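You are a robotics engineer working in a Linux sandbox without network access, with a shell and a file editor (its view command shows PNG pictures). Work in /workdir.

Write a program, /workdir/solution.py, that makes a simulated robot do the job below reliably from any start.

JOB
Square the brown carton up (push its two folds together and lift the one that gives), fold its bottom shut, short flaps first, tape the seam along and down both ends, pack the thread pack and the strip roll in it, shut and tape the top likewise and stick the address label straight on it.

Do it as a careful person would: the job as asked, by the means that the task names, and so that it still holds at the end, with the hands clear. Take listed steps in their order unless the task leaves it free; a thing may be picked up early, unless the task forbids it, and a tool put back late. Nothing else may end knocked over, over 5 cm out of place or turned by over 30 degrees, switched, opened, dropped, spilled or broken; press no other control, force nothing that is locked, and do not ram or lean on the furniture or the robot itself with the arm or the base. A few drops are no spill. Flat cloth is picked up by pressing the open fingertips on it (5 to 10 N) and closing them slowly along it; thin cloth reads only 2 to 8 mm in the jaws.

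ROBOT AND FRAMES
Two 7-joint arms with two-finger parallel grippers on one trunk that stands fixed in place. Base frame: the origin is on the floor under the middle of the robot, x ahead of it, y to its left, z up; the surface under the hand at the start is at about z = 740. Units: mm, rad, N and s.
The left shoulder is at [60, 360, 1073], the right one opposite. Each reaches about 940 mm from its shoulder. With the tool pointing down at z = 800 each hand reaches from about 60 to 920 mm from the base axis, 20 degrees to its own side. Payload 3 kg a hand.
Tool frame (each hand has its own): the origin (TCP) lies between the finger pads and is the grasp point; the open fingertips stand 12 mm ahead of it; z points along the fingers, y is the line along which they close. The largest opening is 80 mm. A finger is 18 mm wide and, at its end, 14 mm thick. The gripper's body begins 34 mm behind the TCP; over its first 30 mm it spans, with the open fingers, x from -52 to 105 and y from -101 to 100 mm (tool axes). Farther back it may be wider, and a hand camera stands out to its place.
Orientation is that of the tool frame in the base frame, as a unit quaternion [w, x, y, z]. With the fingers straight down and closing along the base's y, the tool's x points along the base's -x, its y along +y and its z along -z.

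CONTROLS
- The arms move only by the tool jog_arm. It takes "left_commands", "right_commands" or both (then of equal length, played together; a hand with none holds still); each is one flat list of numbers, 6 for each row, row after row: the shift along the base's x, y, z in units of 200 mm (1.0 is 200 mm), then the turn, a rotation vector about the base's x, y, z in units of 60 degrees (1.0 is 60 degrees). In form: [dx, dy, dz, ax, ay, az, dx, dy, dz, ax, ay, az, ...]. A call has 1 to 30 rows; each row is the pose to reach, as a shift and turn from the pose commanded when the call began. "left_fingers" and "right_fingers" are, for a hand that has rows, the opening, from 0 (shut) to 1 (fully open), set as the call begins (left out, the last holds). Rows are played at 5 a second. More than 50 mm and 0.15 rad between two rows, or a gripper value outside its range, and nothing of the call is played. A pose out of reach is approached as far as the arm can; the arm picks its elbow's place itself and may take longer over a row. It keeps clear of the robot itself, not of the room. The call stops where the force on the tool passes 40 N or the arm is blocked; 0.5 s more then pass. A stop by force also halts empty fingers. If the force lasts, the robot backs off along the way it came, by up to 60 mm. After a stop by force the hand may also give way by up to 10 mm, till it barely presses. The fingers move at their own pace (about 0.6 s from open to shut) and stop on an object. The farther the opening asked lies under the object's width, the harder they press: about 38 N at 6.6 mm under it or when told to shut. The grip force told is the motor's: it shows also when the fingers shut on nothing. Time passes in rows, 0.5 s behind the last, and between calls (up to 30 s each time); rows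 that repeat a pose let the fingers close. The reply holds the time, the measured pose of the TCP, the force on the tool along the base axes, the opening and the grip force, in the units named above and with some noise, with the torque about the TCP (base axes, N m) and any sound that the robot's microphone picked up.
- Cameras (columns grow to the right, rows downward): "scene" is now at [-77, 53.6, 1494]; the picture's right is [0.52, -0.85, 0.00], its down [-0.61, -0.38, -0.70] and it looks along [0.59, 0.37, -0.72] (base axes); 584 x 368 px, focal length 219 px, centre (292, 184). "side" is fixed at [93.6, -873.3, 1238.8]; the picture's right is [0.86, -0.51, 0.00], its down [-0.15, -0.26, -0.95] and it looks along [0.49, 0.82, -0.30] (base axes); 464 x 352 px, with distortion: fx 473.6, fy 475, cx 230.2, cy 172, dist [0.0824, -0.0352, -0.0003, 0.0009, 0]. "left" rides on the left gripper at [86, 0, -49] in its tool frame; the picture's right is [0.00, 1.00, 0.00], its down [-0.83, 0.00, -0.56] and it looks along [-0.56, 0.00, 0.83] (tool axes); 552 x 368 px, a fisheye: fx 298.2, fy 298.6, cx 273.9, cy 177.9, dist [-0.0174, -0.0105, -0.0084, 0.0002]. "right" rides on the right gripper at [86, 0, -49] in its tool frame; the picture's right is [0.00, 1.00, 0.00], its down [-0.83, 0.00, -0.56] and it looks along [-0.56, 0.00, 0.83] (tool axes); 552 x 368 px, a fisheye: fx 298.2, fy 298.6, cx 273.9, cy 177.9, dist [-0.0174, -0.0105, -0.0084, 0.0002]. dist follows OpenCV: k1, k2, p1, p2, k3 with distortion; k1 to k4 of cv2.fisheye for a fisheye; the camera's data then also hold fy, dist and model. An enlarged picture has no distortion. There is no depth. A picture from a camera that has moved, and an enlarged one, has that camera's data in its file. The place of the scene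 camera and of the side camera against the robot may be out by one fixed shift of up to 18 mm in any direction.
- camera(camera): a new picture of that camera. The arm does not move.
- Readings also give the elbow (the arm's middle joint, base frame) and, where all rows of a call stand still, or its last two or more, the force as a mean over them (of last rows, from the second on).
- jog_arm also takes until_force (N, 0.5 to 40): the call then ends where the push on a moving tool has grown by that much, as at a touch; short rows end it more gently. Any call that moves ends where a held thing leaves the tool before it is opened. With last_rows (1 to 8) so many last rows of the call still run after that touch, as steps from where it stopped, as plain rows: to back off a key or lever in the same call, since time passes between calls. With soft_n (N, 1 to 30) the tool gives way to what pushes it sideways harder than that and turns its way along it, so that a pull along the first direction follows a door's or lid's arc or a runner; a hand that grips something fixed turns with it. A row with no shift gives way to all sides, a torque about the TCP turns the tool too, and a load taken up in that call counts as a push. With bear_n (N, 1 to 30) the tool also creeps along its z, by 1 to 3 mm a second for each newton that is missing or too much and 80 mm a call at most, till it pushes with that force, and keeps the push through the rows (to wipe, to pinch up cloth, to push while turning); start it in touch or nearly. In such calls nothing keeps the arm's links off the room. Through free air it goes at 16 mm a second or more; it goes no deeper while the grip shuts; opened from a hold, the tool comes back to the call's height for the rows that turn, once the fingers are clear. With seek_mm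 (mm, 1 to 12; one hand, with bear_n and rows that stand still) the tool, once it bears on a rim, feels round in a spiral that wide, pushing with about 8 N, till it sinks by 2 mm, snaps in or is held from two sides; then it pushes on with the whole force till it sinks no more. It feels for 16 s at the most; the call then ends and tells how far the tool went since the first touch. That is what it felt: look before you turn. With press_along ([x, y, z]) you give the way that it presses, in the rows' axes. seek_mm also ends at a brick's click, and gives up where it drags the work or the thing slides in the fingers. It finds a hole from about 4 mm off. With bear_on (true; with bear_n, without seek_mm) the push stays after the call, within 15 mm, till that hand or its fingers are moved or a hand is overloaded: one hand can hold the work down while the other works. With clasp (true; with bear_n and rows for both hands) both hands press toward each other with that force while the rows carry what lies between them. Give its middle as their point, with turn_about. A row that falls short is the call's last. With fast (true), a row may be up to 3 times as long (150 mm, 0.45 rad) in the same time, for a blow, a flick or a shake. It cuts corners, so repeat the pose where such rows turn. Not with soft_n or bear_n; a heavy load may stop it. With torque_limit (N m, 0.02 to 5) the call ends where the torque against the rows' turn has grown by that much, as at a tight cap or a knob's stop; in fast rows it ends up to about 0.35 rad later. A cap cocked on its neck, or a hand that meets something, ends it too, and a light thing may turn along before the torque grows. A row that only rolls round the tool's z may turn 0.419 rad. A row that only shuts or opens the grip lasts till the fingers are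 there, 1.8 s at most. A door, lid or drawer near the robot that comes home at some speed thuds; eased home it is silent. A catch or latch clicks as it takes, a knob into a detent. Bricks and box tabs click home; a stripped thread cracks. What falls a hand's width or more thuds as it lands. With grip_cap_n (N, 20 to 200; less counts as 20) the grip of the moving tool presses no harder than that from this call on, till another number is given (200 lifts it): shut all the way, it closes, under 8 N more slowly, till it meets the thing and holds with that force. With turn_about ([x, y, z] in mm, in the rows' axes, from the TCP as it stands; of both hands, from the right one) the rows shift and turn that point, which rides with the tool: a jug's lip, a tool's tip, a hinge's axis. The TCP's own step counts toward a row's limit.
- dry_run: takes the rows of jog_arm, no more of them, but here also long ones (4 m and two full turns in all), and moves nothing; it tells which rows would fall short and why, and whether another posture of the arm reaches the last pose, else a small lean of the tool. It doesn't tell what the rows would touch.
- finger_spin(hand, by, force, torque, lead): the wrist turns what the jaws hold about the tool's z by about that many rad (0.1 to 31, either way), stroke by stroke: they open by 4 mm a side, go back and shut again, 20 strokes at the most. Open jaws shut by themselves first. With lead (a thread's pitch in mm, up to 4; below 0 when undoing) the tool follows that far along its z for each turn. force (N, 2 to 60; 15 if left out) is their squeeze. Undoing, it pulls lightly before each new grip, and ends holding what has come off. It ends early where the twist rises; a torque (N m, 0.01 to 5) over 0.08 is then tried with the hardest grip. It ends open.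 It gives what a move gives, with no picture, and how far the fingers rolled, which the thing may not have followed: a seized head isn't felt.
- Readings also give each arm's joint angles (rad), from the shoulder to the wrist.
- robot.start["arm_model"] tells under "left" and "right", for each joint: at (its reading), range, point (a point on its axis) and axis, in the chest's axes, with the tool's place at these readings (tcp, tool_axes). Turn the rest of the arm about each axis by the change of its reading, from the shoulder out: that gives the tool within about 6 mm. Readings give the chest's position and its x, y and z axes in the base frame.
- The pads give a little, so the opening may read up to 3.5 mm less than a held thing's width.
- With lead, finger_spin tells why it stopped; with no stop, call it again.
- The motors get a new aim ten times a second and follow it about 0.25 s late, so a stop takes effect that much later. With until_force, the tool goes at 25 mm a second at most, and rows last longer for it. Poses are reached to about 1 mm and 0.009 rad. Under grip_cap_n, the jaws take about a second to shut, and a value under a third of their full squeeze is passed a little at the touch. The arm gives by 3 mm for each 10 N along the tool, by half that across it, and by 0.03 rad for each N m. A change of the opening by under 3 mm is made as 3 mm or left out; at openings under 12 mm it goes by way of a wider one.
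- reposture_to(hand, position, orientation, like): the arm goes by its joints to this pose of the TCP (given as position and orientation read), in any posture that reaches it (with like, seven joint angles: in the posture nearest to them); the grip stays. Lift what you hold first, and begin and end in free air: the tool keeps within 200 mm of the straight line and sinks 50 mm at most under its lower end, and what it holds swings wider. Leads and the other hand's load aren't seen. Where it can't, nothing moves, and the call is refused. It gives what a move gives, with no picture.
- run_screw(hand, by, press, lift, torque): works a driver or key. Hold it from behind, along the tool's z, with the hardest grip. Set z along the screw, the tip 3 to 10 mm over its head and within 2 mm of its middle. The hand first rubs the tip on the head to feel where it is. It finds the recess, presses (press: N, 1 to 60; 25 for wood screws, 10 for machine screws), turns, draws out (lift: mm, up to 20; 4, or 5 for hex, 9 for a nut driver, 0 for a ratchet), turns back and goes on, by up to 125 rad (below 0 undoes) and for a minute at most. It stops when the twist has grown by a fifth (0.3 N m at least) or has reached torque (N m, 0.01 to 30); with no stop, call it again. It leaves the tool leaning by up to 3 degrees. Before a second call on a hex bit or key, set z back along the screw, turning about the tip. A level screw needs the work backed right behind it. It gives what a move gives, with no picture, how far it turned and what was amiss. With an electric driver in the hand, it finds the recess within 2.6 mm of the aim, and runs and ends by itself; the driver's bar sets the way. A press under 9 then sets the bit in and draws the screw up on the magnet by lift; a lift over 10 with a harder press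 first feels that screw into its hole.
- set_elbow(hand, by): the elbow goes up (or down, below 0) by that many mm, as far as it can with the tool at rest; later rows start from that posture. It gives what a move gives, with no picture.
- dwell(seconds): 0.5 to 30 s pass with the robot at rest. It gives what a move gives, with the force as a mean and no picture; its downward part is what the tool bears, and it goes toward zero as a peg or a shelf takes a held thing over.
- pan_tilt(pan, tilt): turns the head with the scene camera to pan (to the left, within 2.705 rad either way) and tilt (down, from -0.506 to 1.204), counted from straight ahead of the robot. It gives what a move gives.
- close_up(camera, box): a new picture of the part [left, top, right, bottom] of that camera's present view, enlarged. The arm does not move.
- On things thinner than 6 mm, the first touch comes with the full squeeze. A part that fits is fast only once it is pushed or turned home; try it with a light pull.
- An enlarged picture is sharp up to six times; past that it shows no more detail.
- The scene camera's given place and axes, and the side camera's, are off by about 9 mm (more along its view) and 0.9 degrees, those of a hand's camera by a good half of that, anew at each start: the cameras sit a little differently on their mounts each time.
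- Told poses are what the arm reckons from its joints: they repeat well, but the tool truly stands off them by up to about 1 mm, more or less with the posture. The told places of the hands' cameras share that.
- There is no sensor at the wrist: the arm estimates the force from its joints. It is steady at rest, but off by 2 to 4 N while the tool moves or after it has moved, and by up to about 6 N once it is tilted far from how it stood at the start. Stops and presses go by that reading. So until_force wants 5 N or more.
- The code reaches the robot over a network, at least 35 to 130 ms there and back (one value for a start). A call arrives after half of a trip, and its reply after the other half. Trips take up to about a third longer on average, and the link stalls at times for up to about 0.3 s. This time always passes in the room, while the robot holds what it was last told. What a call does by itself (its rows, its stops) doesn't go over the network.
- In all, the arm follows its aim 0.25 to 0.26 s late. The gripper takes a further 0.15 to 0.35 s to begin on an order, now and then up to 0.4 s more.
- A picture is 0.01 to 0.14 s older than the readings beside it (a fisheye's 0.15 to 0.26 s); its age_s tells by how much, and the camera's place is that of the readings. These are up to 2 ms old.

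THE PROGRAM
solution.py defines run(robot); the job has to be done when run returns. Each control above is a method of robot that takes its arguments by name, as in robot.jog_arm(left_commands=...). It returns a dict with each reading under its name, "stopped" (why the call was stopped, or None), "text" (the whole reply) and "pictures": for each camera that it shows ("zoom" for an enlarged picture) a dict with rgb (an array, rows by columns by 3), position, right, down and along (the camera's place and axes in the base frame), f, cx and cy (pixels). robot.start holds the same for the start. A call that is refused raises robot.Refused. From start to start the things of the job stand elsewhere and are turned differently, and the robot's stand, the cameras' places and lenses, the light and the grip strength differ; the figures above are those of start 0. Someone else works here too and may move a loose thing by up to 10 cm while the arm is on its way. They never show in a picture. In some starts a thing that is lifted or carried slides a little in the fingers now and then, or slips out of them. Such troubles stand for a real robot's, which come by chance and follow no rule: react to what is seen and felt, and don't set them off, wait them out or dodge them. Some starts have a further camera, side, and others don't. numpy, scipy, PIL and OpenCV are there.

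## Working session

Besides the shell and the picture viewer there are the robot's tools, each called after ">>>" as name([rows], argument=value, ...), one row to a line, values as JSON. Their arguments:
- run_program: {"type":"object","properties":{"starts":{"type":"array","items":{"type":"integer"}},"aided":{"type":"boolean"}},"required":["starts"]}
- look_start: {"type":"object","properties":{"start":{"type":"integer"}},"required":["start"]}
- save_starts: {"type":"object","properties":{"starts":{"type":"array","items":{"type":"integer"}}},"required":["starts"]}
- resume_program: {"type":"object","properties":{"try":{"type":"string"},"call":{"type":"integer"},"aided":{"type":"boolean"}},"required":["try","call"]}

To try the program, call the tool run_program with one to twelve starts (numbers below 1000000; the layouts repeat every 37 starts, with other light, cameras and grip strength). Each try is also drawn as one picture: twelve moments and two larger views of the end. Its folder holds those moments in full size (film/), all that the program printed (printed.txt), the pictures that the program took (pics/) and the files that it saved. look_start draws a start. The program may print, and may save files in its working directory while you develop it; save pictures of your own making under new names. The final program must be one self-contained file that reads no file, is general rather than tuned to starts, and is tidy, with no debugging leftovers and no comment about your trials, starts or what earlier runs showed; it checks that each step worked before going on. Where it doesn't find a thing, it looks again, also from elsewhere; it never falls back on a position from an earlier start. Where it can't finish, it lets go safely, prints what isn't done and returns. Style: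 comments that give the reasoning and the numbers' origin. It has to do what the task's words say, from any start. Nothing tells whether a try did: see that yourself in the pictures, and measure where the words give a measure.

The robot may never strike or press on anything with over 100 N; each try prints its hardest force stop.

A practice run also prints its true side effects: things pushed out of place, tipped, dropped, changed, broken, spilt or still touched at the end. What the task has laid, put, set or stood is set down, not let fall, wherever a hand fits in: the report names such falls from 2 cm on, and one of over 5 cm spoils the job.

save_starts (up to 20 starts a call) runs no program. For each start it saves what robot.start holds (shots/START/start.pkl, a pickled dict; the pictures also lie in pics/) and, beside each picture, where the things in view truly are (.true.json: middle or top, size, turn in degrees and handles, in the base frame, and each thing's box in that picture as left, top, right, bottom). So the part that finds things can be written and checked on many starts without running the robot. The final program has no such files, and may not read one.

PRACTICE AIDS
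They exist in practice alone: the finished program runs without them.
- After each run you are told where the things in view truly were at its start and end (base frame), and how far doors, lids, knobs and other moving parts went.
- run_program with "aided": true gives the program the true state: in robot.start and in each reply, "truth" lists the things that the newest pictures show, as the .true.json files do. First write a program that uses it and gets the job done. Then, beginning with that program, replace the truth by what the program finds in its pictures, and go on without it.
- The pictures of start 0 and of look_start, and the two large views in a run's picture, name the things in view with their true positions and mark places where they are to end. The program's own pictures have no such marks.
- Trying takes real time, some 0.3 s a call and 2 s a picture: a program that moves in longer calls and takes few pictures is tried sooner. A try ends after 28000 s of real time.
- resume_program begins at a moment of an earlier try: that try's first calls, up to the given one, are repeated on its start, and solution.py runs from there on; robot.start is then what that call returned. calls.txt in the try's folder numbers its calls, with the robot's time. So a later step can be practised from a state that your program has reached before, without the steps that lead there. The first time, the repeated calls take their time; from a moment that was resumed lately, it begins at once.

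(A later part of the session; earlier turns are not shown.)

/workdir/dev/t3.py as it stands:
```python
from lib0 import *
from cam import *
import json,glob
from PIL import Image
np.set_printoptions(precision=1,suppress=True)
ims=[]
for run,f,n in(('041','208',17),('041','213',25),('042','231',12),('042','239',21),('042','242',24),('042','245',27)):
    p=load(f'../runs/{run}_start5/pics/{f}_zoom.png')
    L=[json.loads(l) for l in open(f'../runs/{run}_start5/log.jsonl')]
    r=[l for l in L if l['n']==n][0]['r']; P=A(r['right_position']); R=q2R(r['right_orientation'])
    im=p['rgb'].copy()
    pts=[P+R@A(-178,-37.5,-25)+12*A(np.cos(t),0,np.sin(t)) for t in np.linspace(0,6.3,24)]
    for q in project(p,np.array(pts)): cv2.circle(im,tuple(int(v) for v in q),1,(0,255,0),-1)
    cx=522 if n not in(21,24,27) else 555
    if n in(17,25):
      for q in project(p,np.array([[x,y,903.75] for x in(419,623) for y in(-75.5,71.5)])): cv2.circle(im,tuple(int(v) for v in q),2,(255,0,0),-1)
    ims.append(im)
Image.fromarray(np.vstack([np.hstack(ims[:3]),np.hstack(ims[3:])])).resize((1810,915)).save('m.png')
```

View /workdir/dev/m.png

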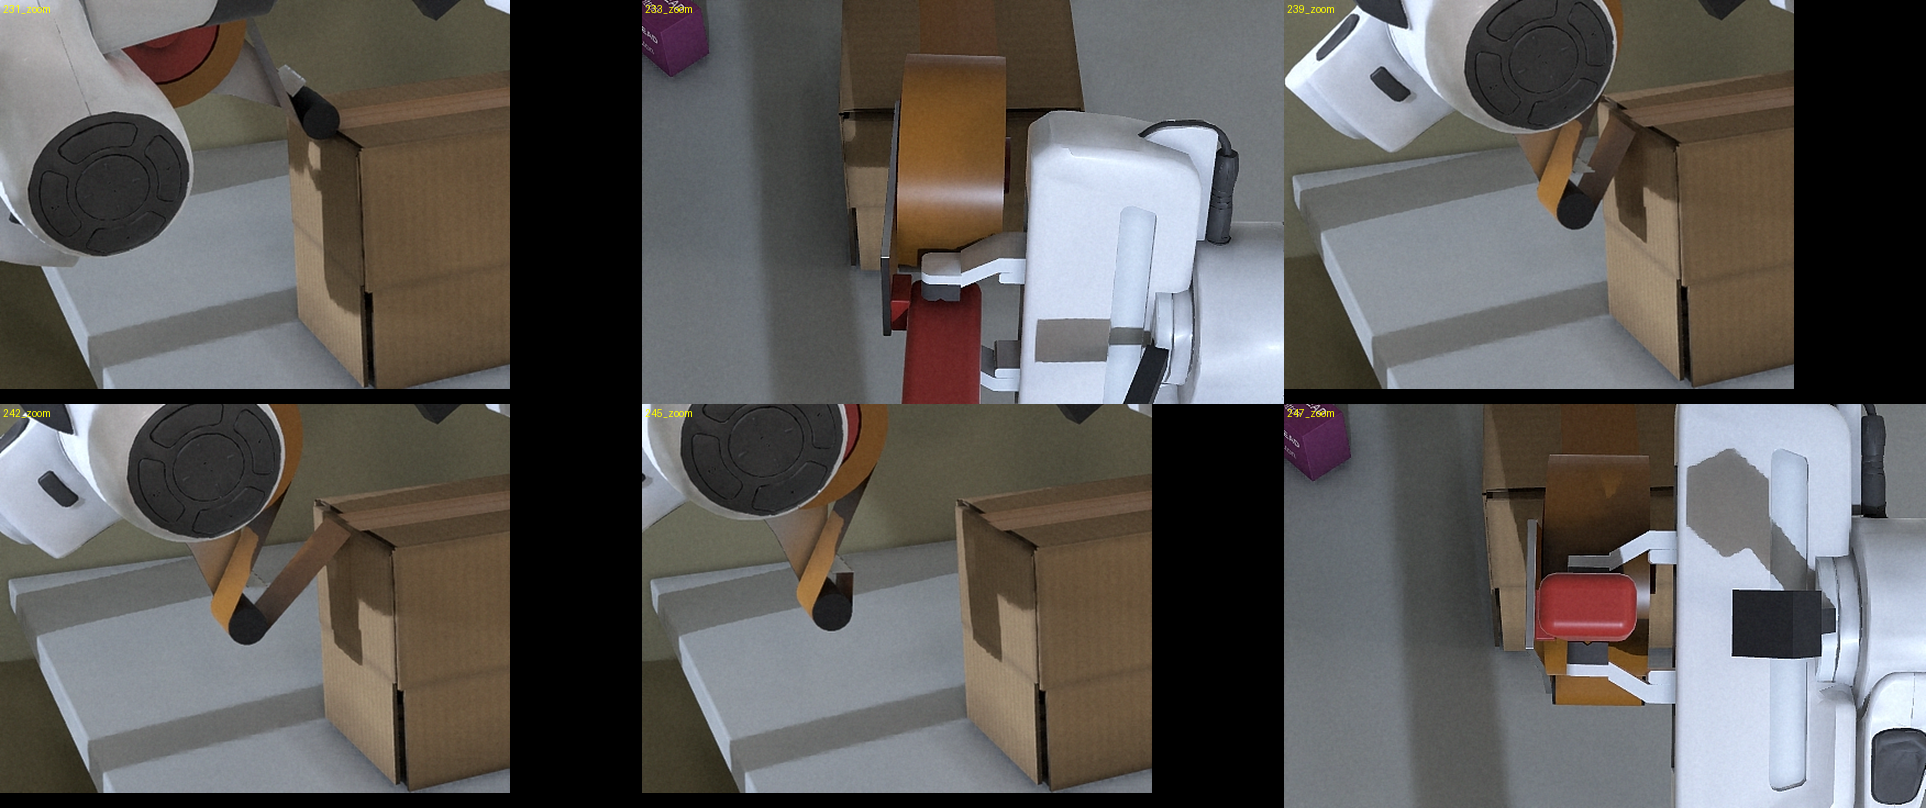

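```bash
cd /workdir/dev; ls ../runs/041_start5/pics/*zoom.png; sed -i "s/'208'/'206'/" t3.py; python3 t3.py
```

```text
../runs/041_start5/pics/206_zoom.png
../runs/041_start5/pics/213_zoom.png
```

View /workdir/dev/m.png

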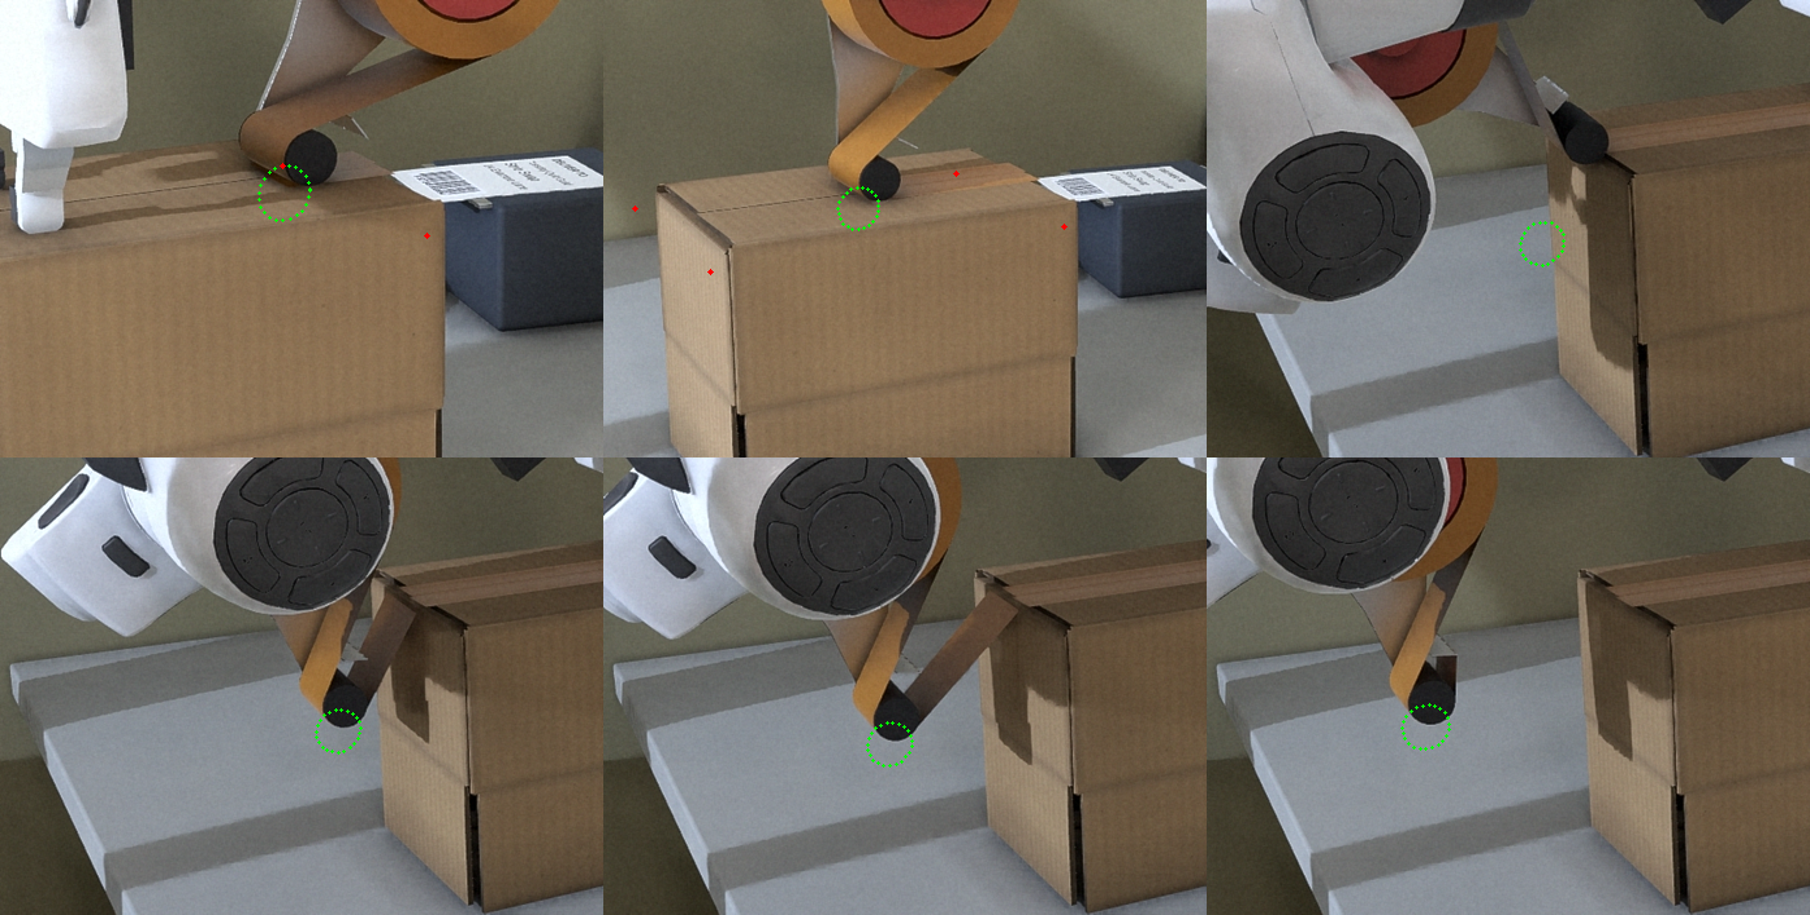

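```bash
cd /workdir; ls; ls dev; cat dev/lib0.py; cat dev/steps.py; cat solution.py
```

```text
dev
pics
runs
shots
solution.py
start0
__pycache__
cam.py
fitnull.py
kin.py
layouts.py
lib0.py
m.png
m2.png
mont.py
srch.py
steps.py
summ.py
t1.py
t2.py
t3.py
import numpy as np, cv2, kin
from scipy.spatial.transform import Rotation as Rot, Slerp
np.set_printoptions(precision=1,suppress=True,linewidth=160)
def A(*x): return np.array(x if len(x)>1 else x[0],float)
def unit(v): v=np.asarray(v,float); return v/np.linalg.norm(v)
def q2R(q): return Rot.from_quat([q[1],q[2],q[3],q[0]]).as_matrix()
def R2q(R): x,y,z,w=Rot.from_matrix(R).as_quat(); return [w,x,y,z]
def rot(ax,deg): return Rot.from_rotvec(unit(ax)*np.radians(deg)).as_matrix()
X,Y,Z=np.eye(3)
DOWN=np.array([[-1,0,0],[0,1,0],[0,0,-1.]]).T
def down(yaw=0): return rot(Z,yaw)@DOWN
def frame(z,y):
    z=unit(z); y=unit(np.asarray(y,float)-z*np.dot(y,z)); return np.column_stack([np.cross(y,z),y,z])
CAMP=A(86,0,-49); CAMR=np.column_stack([A(0,1,0),unit([-.827,0,-.562]),unit([-.562,0,.827])])
def campose(eye,target,right):
    al=unit(A(target)-A(eye)); r=unit(A(right)-al*np.dot(right,al)); Rc=np.column_stack([r,np.cross(al,r),al])
    R=Rc@CAMR.T; return A(eye)-R@CAMP,R
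HULL=np.array([[x,y,z] for x in(-31,31) for y in(-101,101) for z in(-36,-100)]+[[-52,y,z] for y in(-20,20) for z in(-36,-80)]+[[105,y,z] for y in(-15,15) for z in(-45,-70)]+[[80,y,-36] for y in(-15,15)],float)
class Rig:
    def __init__(s,robot):
        s.robot=robot; s.r=robot.start; s.cmd={}; s.n=0
        for h in('left','right'): s.sync(h)
    def pose(s,h): return A(s.r[h+'_position']),q2R(s.r[h+'_orientation'])
    def sync(s,h): s.cmd[h]=s.pose(h)
    def force(s,h): return A(s.r[h+'_force'])
    def call(s,name,**k):
        s.r={**s.r,**getattr(s.robot,name)(**k)}; s.n+=1
        import json
        with open('log.jsonl','a') as f: f.write(json.dumps({'n':s.n,'name':name,'args':k,'r':{a:b for a,b in s.r.items() if a not in('pictures',)}},default=lambda o:np.asarray(o).tolist())+'\n')
        return s.r
    def move(s,left=None,right=None,step=40,turn=0.14,lf=None,rf=None,hold=0,log=True,**k):
        ways={h:(w if isinstance(w,list) else [w]) for h,w in(('left',left),('right',right)) if w is not None}
        n=max(len(w) for w in ways.values())
        cur={h:s.cmd[h] for h in ways}; rows={h:[] for h in ways}
        for i in range(n):
            nxt={}
            for h,w in ways.items():
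                p,R=w[min(i,len(w)-1)]
                nxt[h]=(cur[h][0] if p is None else A(p),cur[h][1] if R is None else R)
            rv={h:Rot.from_matrix(nxt[h][1]@cur[h][1].T).as_rotvec() for h in ways}
            m=max(1,*[int(np.ceil(max(np.linalg.norm(nxt[h][0]-cur[h][0])/step,np.linalg.norm(rv[h])/turn)-1e-6)) for h in ways])
            for j in range(1,m+1):
                for h in ways: rows[h].append((cur[h][0]+(nxt[h][0]-cur[h][0])*j/m,Rot.from_rotvec(rv[h]*j/m).as_matrix()@cur[h][1]))
            cur=nxt
        for h in ways: rows[h]+=[rows[h][-1]]*hold
        for h in ways:
            for p,R in rows[h]:
                zz=(HULL@R.T+p)[:,2].min()
                if zz<741: raise RuntimeError('hull under the table %s %s %.1f'%(h,p,zz))
        N=len(next(iter(rows.values()))); a=0
        while a<N:
            nc=int(np.ceil((N-a)/30)); per=int(np.ceil((N-a)/nc))
            if 'left' in ways:
                for attempt in range(2):
                    q=A(s.r['left_joint angles']); ok=0
                    for p,R in rows['left'][a:a+per]:
                        q=kin.ik('left',q,p,R)
                        if kin.fk('left',q)[2][2:4,1].max()>395: break
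                        ok+=1
                    if ok>=min(per,2) or attempt: break
                    s.call('set_elbow',hand='left',by=150); print('  elbow',s.r['left_elbow'],s.r['left_joint angles'],s.extra())
                per=max(ok,1)
            kw=dict(k)
            for h in ways:
                p0,R0=s.cmd[h]
                kw[h+'_commands']=[float(v) for p,R in rows[h][a:a+per] for v in(*((p-p0)/200),*(Rot.from_matrix(R@R0.T).as_rotvec()/(np.pi/3)))]
            if lf is not None: kw['left_fingers']=lf/80
            if rf is not None: kw['right_fingers']=rf/80
            s.call('jog_arm',**kw)
            for h in ways: s.cmd[h]=rows[h][a:a+per][-1]
            if s.r['stopped']:
                for h in ways: s.sync(h)
                break
            a+=per
        for h in ways:
            e=s.pose(h)[0]-s.cmd[h][0]
            if log: print('#%d'%s.n,'%.1f'%s.r['clock'],h[0],s.pose(h)[0],'err',e,'F',s.force(h),'op',s.r[h+'_opening'],'ey',s.r[h+'_elbow'][1], s.extra() if h==list(ways)[-1] else '')
            if np.linalg.norm(e)>12 or 'bear_n' in k or 'soft_n' in k: s.sync(h)
        return s.r['stopped']
    def extra(s):
        keep=[l for l in s.r['text'].split('\n') if not l.startswith(('clock','left_','right_','chest','head pan','left joints','right joints'))]
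        return ' | '.join(k.replace('the force on the tool changed by as much as was asked','TOUCH').split('; the commanded')[0] for k in keep if not k.startswith(('stops so far','hardest')))[:200]
    def pic(s,c): return s.call('camera',camera=c)['pictures'][c]
    def zoom(s,c,box): return s.call('close_up',camera=c,box=[int(b) for b in box])['pictures']['zoom']
    def truth(s): return {t['name']:t for t in s.r.get('truth',[])}
def tr(g,cam='scene',names=()):
    g.pic(cam); T=g.truth(); o=[]
    c=T.get('brown carton')
    if c: o.append('C %s yaw %s tilt %s'%(c['centre'],c['yaw'],c['tilt']))
    o.append(' '.join('%s:%d'%(''.join(w[0] for w in n.split()[2:]),t['now']) for n,t in sorted(T.items()) if 'now' in t))
    for n in names:
        if n in T: o.append('%s %s'%(n,{k:v for k,v in T[n].items() if k in('centre','yaw','tilt','handles','size')}))
    print('   TRUTH',' | '.join(o)); return T
from cam import project
def zat(g,cam,P,half,p=None):
    p=p or g.pic(cam); u,v=project(p,P); H,W=p['rgb'].shape[:2]
    u=np.clip(u,half,W-1-half); v=np.clip(v,half,H-1-half)
    return g.zoom(cam,[u-half,v-half,u+half,v+half])
def repost(g,h,pose,like=None):
    k=dict(hand=h,position=[float(x) for x in pose[0]],orientation=[float(x) for x in R2q(pose[1])])
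    if like is not None: k['like']=[float(x) for x in like]
    g.call('reposture_to',**k); g.cmd[h]=pose
    print('#%d'%g.n,'repost',h,g.pose(h)[0],g.r[h+'_joint angles'],g.r[h+'_elbow'],g.extra())
def gunpose(roller,T,psi):
    a=-Z*np.cos(np.radians(psi))-T*np.sin(np.radians(psi)); c=np.cross(-Z,-T); b=np.cross(c,a)
    return roller-184*a+37.5*b, np.column_stack([-a,b,-c])
from lib0 import *
sin=lambda a:np.sin(np.radians(a)); cos=lambda a:np.cos(np.radians(a))
class Fail(Exception): pass
def must(st):
    if st: raise Fail(st)
def ang(g):
    T=tr(g); return T
class Sq:
    def __init__(s,g,c2): s.g=g; s.c=A(c2)
    def W(s,a,u,h): return A(s.c[0],s.c[1]+170-140*(1-cos(min(a,90)))-u,743.5+h)
    def L(s,a,pre,lift,t=None):
        t=np.interp(a,[15,45],[0,25]) if t is None else t
        zz=A(sin(t),-cos(t)); mx=A(cos(t),sin(t)); h=-2.5+12*cos(t)+9*sin(t)
        tip=A(0,h)+9*mx+12*zz
        u=-tip[0]-3.5*sin(a)+(0 if tip[1]>0 else -np.tan(np.radians(t))*tip[1])
        u=min(u,(A(-sin(a),cos(a))@(A(0,h)+50*mx-45*zz)-3.5)/sin(a))
        return s.W(a,u+pre,h+lift),rot(X,-t)@down(-90)
    def P(s,a,pre,lift):
        return s.W(a,200+140*cos(a)+3.5*sin(a)+9-pre,140*sin(a)-3.5*cos(a)+4+lift),down(90)
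    def V(s,a,pre,gap,w=50):
        t=np.interp(a,[100,125],[15,0]); t0=15
        zt=A(-sin(t),-cos(t)); yt=A(-cos(t),sin(t))
        # the top fingertip keeps its place on the back wall from 90 degrees on
        b=min(a,90); y0=A(-cos(t0),sin(t0)); hl=140*sin(b)+3.5+gap; hr=hl-w*sin(t0)
        Q=A(200+140*cos(b)+3.5*sin(b),140*sin(b)-3.5*cos(b))
        ur=max(Q[0]+(Q[1]-hr)*-np.tan(np.radians(t0)), 200+(3.5+hr*cos(b))/sin(b))
        tip=A(ur-pre,hr)+w*y0+140*A(cos(a)-cos(b),sin(a)-sin(b))
        p=tip-w/2*yt-12*zt
        return s.W(a,*p),rot(X,t)@down(0)
    def open(s):
        g=s.g; c2=s.c; zt=752.5; RL=down(-90); RR=down(90)
        g.move(left=(c2+200*Y+Z*800,RL),right=(c2-200*Y+Z*800,RR),lf=50,rf=50,log=False)
        g.move(left=(c2+200*Y+Z*760,RL),right=(c2-200*Y+Z*760,RR),step=15,log=False)
        must(g.move(left=[(c2+200*Y+Z*zt,RL),(c2+168.5*Y+Z*zt,RL)],right=[(c2-200*Y+Z*zt,RR),(c2-168.5*Y+Z*zt,RR)],step=4,hold=2))
        must(g.move(right=(c2-168.5*Y+Z*(zt+15),RR),step=3,hold=1,log=False))
        pre=lambda a:np.interp(a,[8,14,22,45,90],[9,6.5,3.5,2,1.5]); lift=lambda a:np.interp(a,[8,16],[0,4])
        aa=[10,12,14,16,19,22,26,30,35,40,45,50,55,60,65,70,75,80,85,90]
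        must(g.move(right=[s.P(a,pre(a),lift(a)) for a in aa],left=[s.L(a,pre(a),lift(a)) for a in aa],hold=1)); tr(g)
        aa=[80,70,60,50,45,35]; pre=lambda a:np.interp(a,[35,50,80],[-4,0,1])
        must(g.move(right=[s.P(a,pre(a),3) for a in aa],left=[s.L(a,pre(a),3,25) for a in aa])); tr(g)
    def over(s,top=150,hold=0):
        g=s.g; a0=35
        p=g.cmd['right'][0]; v=s.V(a0,-32,0)
        g.move(right=[(p+A(0,-10,70),None),(v[0]+Z*55,v[1])],log=False)
        must(g.move(right=v,left=s.L(a0,-2,1.5,25),step=10,log=False)); tr(g)
        pre=lambda a:np.interp(a,[22,45,90,100],[3,2,1.5,0]); gap=lambda a:np.interp(a,[35,42,75,90,105,125],[0,2,1,-6,-5,-1])
        must(g.move(right=s.V(35,2.5,0),left=s.L(35,2.5,1.5,25),step=6)); tr(g)
        aa=[40,45,50,55,60,65,70,75,80,85,89,93]
        must(g.move(right=[s.V(a,pre(a),gap(a)) for a in aa],left=[s.L(a,pre(a),1.5,25) for a in aa],step=14,hold=1)); tr(g)
        pl=g.cmd['left'][0]
        g.move(left=(pl+A(0,12,0),None),step=3); tr(g)
        g.move(left=[(pl+A(0,30,5),None),(pl+A(0,60,170),None),((500,250,1000),down(-90))],log=False); tr(g)
        must(g.move(right=[s.V(a,pre(a),gap(a)) for a in np.arange(95,top+1,5)],step=13,hold=1)); tr(g)
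        if hold: g.call('dwell',seconds=hold)
        must(g.move(right=[s.V(a,pre(a),np.interp(a,[95,125],[2,-1])) for a in np.arange(top-5,94,-5)],step=13,hold=1)); tr(g)
        g.move(right=(g.cmd['right'][0]+A(0,-30,50),None),step=15,log=False); tr(g)

def hands(C,Rc,at,pitch,sq,beta=70,half=103.5):
    """C centre of the tube; Rc its turn since the clasp; at: contact offset (x,z) at the clasp"""
    out={}
    for h,sg in(('left',1),('right',-1)):
        R=rot(Y,pitch)@rot(X,-sg*beta)@down(90*sg)
        p=A(at[0],sg*(half-sq),at[1])-R@A(9,0,12)
        out[h]=(C+Rc@p,Rc@R)
    return out
def go(g,seq,**k):
    return g.move(left=[s['left'] for s in seq],right=[s['right'] for s in seq],**k)
def roll(g,C0,C1,at,pitch,yaw0=0,yaw1=0,turn=90,top=893,sq=8,beta=80,like=None,op=70):
    C0=A(C0); C1=A(C1); R0=rot(Z,yaw0); R1=rot(Z,yaw1)@rot(Y,turn)
    H=lambda C,R,s:hands(C,R,at,pitch,s,beta)
    if like is not None:
        P=H(C0+Z*110,R0,-60)
        for h in('right','left'): repost(g,h,P[h],like)
    go(g,[H(C0+Z*110,R0,-35)],lf=op,rf=op,log=False)
    must(go(g,[H(C0,R0,-20)],step=25,log=False))
    must(go(g,[H(C0,R0,sq)],step=4,hold=2))
    seq=[H(C0+Z*10,R0,sq),H(A(C0[0],C0[1],top),R0,sq)]
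    for f in np.linspace(0,1,7)[1:]:
        C=C0+(C1-C0)*f; C[2]=top
        seq.append(H(C,rot(Z,yaw0+(yaw1-yaw0)*f)@rot(Y,turn*f),sq))
    must(go(g,seq+[H(C1+Z*10,R1,sq)],step=12,turn=.09,log=False)); tr(g)
    must(go(g,[H(C1,R1,sq)],step=4,hold=1)); tr(g)
    go(g,[H(C1,R1,-8)],step=4,log=False)
    go(g,[H(C1,R1,-35)],step=30,log=False); tr(g)
def pairF(C,y,z,beta,cam=1):
    o={}
    for h,sg in(('left',1),('right',-1)):
        R=rot(X,-sg*beta)@down(90*sg*cam); o[h]=(C+A(0,sg*y,z)-R@A(0,0,12),R)
    return o
def pairV(C,y,z):
    """inner finger's inner-face corner at y, z from the rim's centre; hands open 80"""
    return {h:(C+A(0,sg*(y+40),z+12),down(0)) for h,sg in(('left',1),('right',-1))}
def gp(roller,psi,T=-X):
    a=-Z*cos(psi)-T*sin(psi); c=np.cross(Z,T); b=np.cross(c,a)
    return A(roller)-178*a+37.5*b, np.column_stack([-a,b,-c])
def getgun(g):
    for i in range(3):
        T=tr(g,'side',names=['red tape gun']); t=T['red tape gun']; yaw=t['yaw']; a=rot(Z,yaw)@X
        G=A(*t['handles'][0][:2],770)+56*a
        if i==0:
            g.move(right=(A(520,-330,1000),None),log=False)
            repost(g,'right',(G+Z*150,down(yaw)),[0,0,0,2.3,0,1,0.6])
        g.move(right=(G+Z*50,down(yaw)),rf=50,log=False)
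        g.move(right=(G,down(yaw)),step=12,log=False)
        g.move(right=(None,None),rf=0,hold=4)
        st=g.move(right=[(G+Z*20,None),(G+A(0,0,300),None)],step=25)
        if not st and g.r['right_opening']>15: return G,yaw
        print(g.r['text'][-600:])
    raise Fail('gun')
def gpf(roller,psi,n,f,T=-X):
    """pose to command so that the roller stands at `roller` while the carton pushes it with f along n"""
    p,R=gp(roller,psi,T); F=f*unit(n); tau=np.cross(A(roller)-p,F)/1000
    return p-0.22*F, Rot.from_rotvec(-0.03*tau).as_matrix()@R
def rol(g):
    p,R=g.pose('right'); r=p+R@A(-178,-37.5,0); print('     roller',r,'psi %.1f'%np.degrees(np.arctan2(-R[0,0],R[2,0])),'tau',g.r['right_torque']); return r
import sys,time; sys.path.insert(0,'/workdir/dev')
from steps import *
def run(robot):
    g=Rig(robot)
    try:
        xf=621.5; xn=418; zt=903.5; y=-2; f=8
        g.cmd['right']=gpf((520,y,904+12),12,Z,10)
        g.move(right=gpf((435,y,zt+12),45,Z,10),step=6,hold=1); rol(g); tr(g)
        g.move(left=[((610,200,1000),None),((605,-1,980),None),((605,-1,930),None)],log=False)
        g.move(left=((605,-1,908),None),step=4,hold=1); tr(g)
        g.move(right=gpf((xn,y,zt+12),55,Z,f),step=4,hold=1); rol(g)
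        for t in(60,30,0):
            n=A(-cos(t),0,sin(t)); g.move(right=gpf(A(xn,y,zt)+12*n,65-t/9,n,f),step=3,hold=1); rol(g)
        g.move(right=gpf((xn-12,y,zt-25),65,-X,f),step=5,hold=1); rol(g)
        g.move(right=gpf((xn-12,y,zt-55),65,-X,f),step=5,hold=1); rol(g); tr(g); zat(g,'side',A(400,0,870),60); zat(g,'scene',A(400,0,870),40)
        print('RESUME',g.n)
        for psi in(55,48,43,38):
            blade=27.5*sin(90-psi)-11*cos(90-psi)
            g.move(right=gpf((xn-max(12,blade),y,zt-55),psi,-X,f),step=4,hold=1); rol(g)
        zat(g,'side',A(400,0,870),60)
        g.move(right=gp((xn-35,y,zt-55),38),step=4,hold=1); rol(g); zat(g,'side',A(400,0,870),60)
        g.move(right=gp((xn-70,y,zt-40),38),step=4,hold=1); rol(g); zat(g,'side',A(400,0,870),60); zat(g,'scene',A(400,0,870),40)
    except Fail as e: print('FAIL',e)
```

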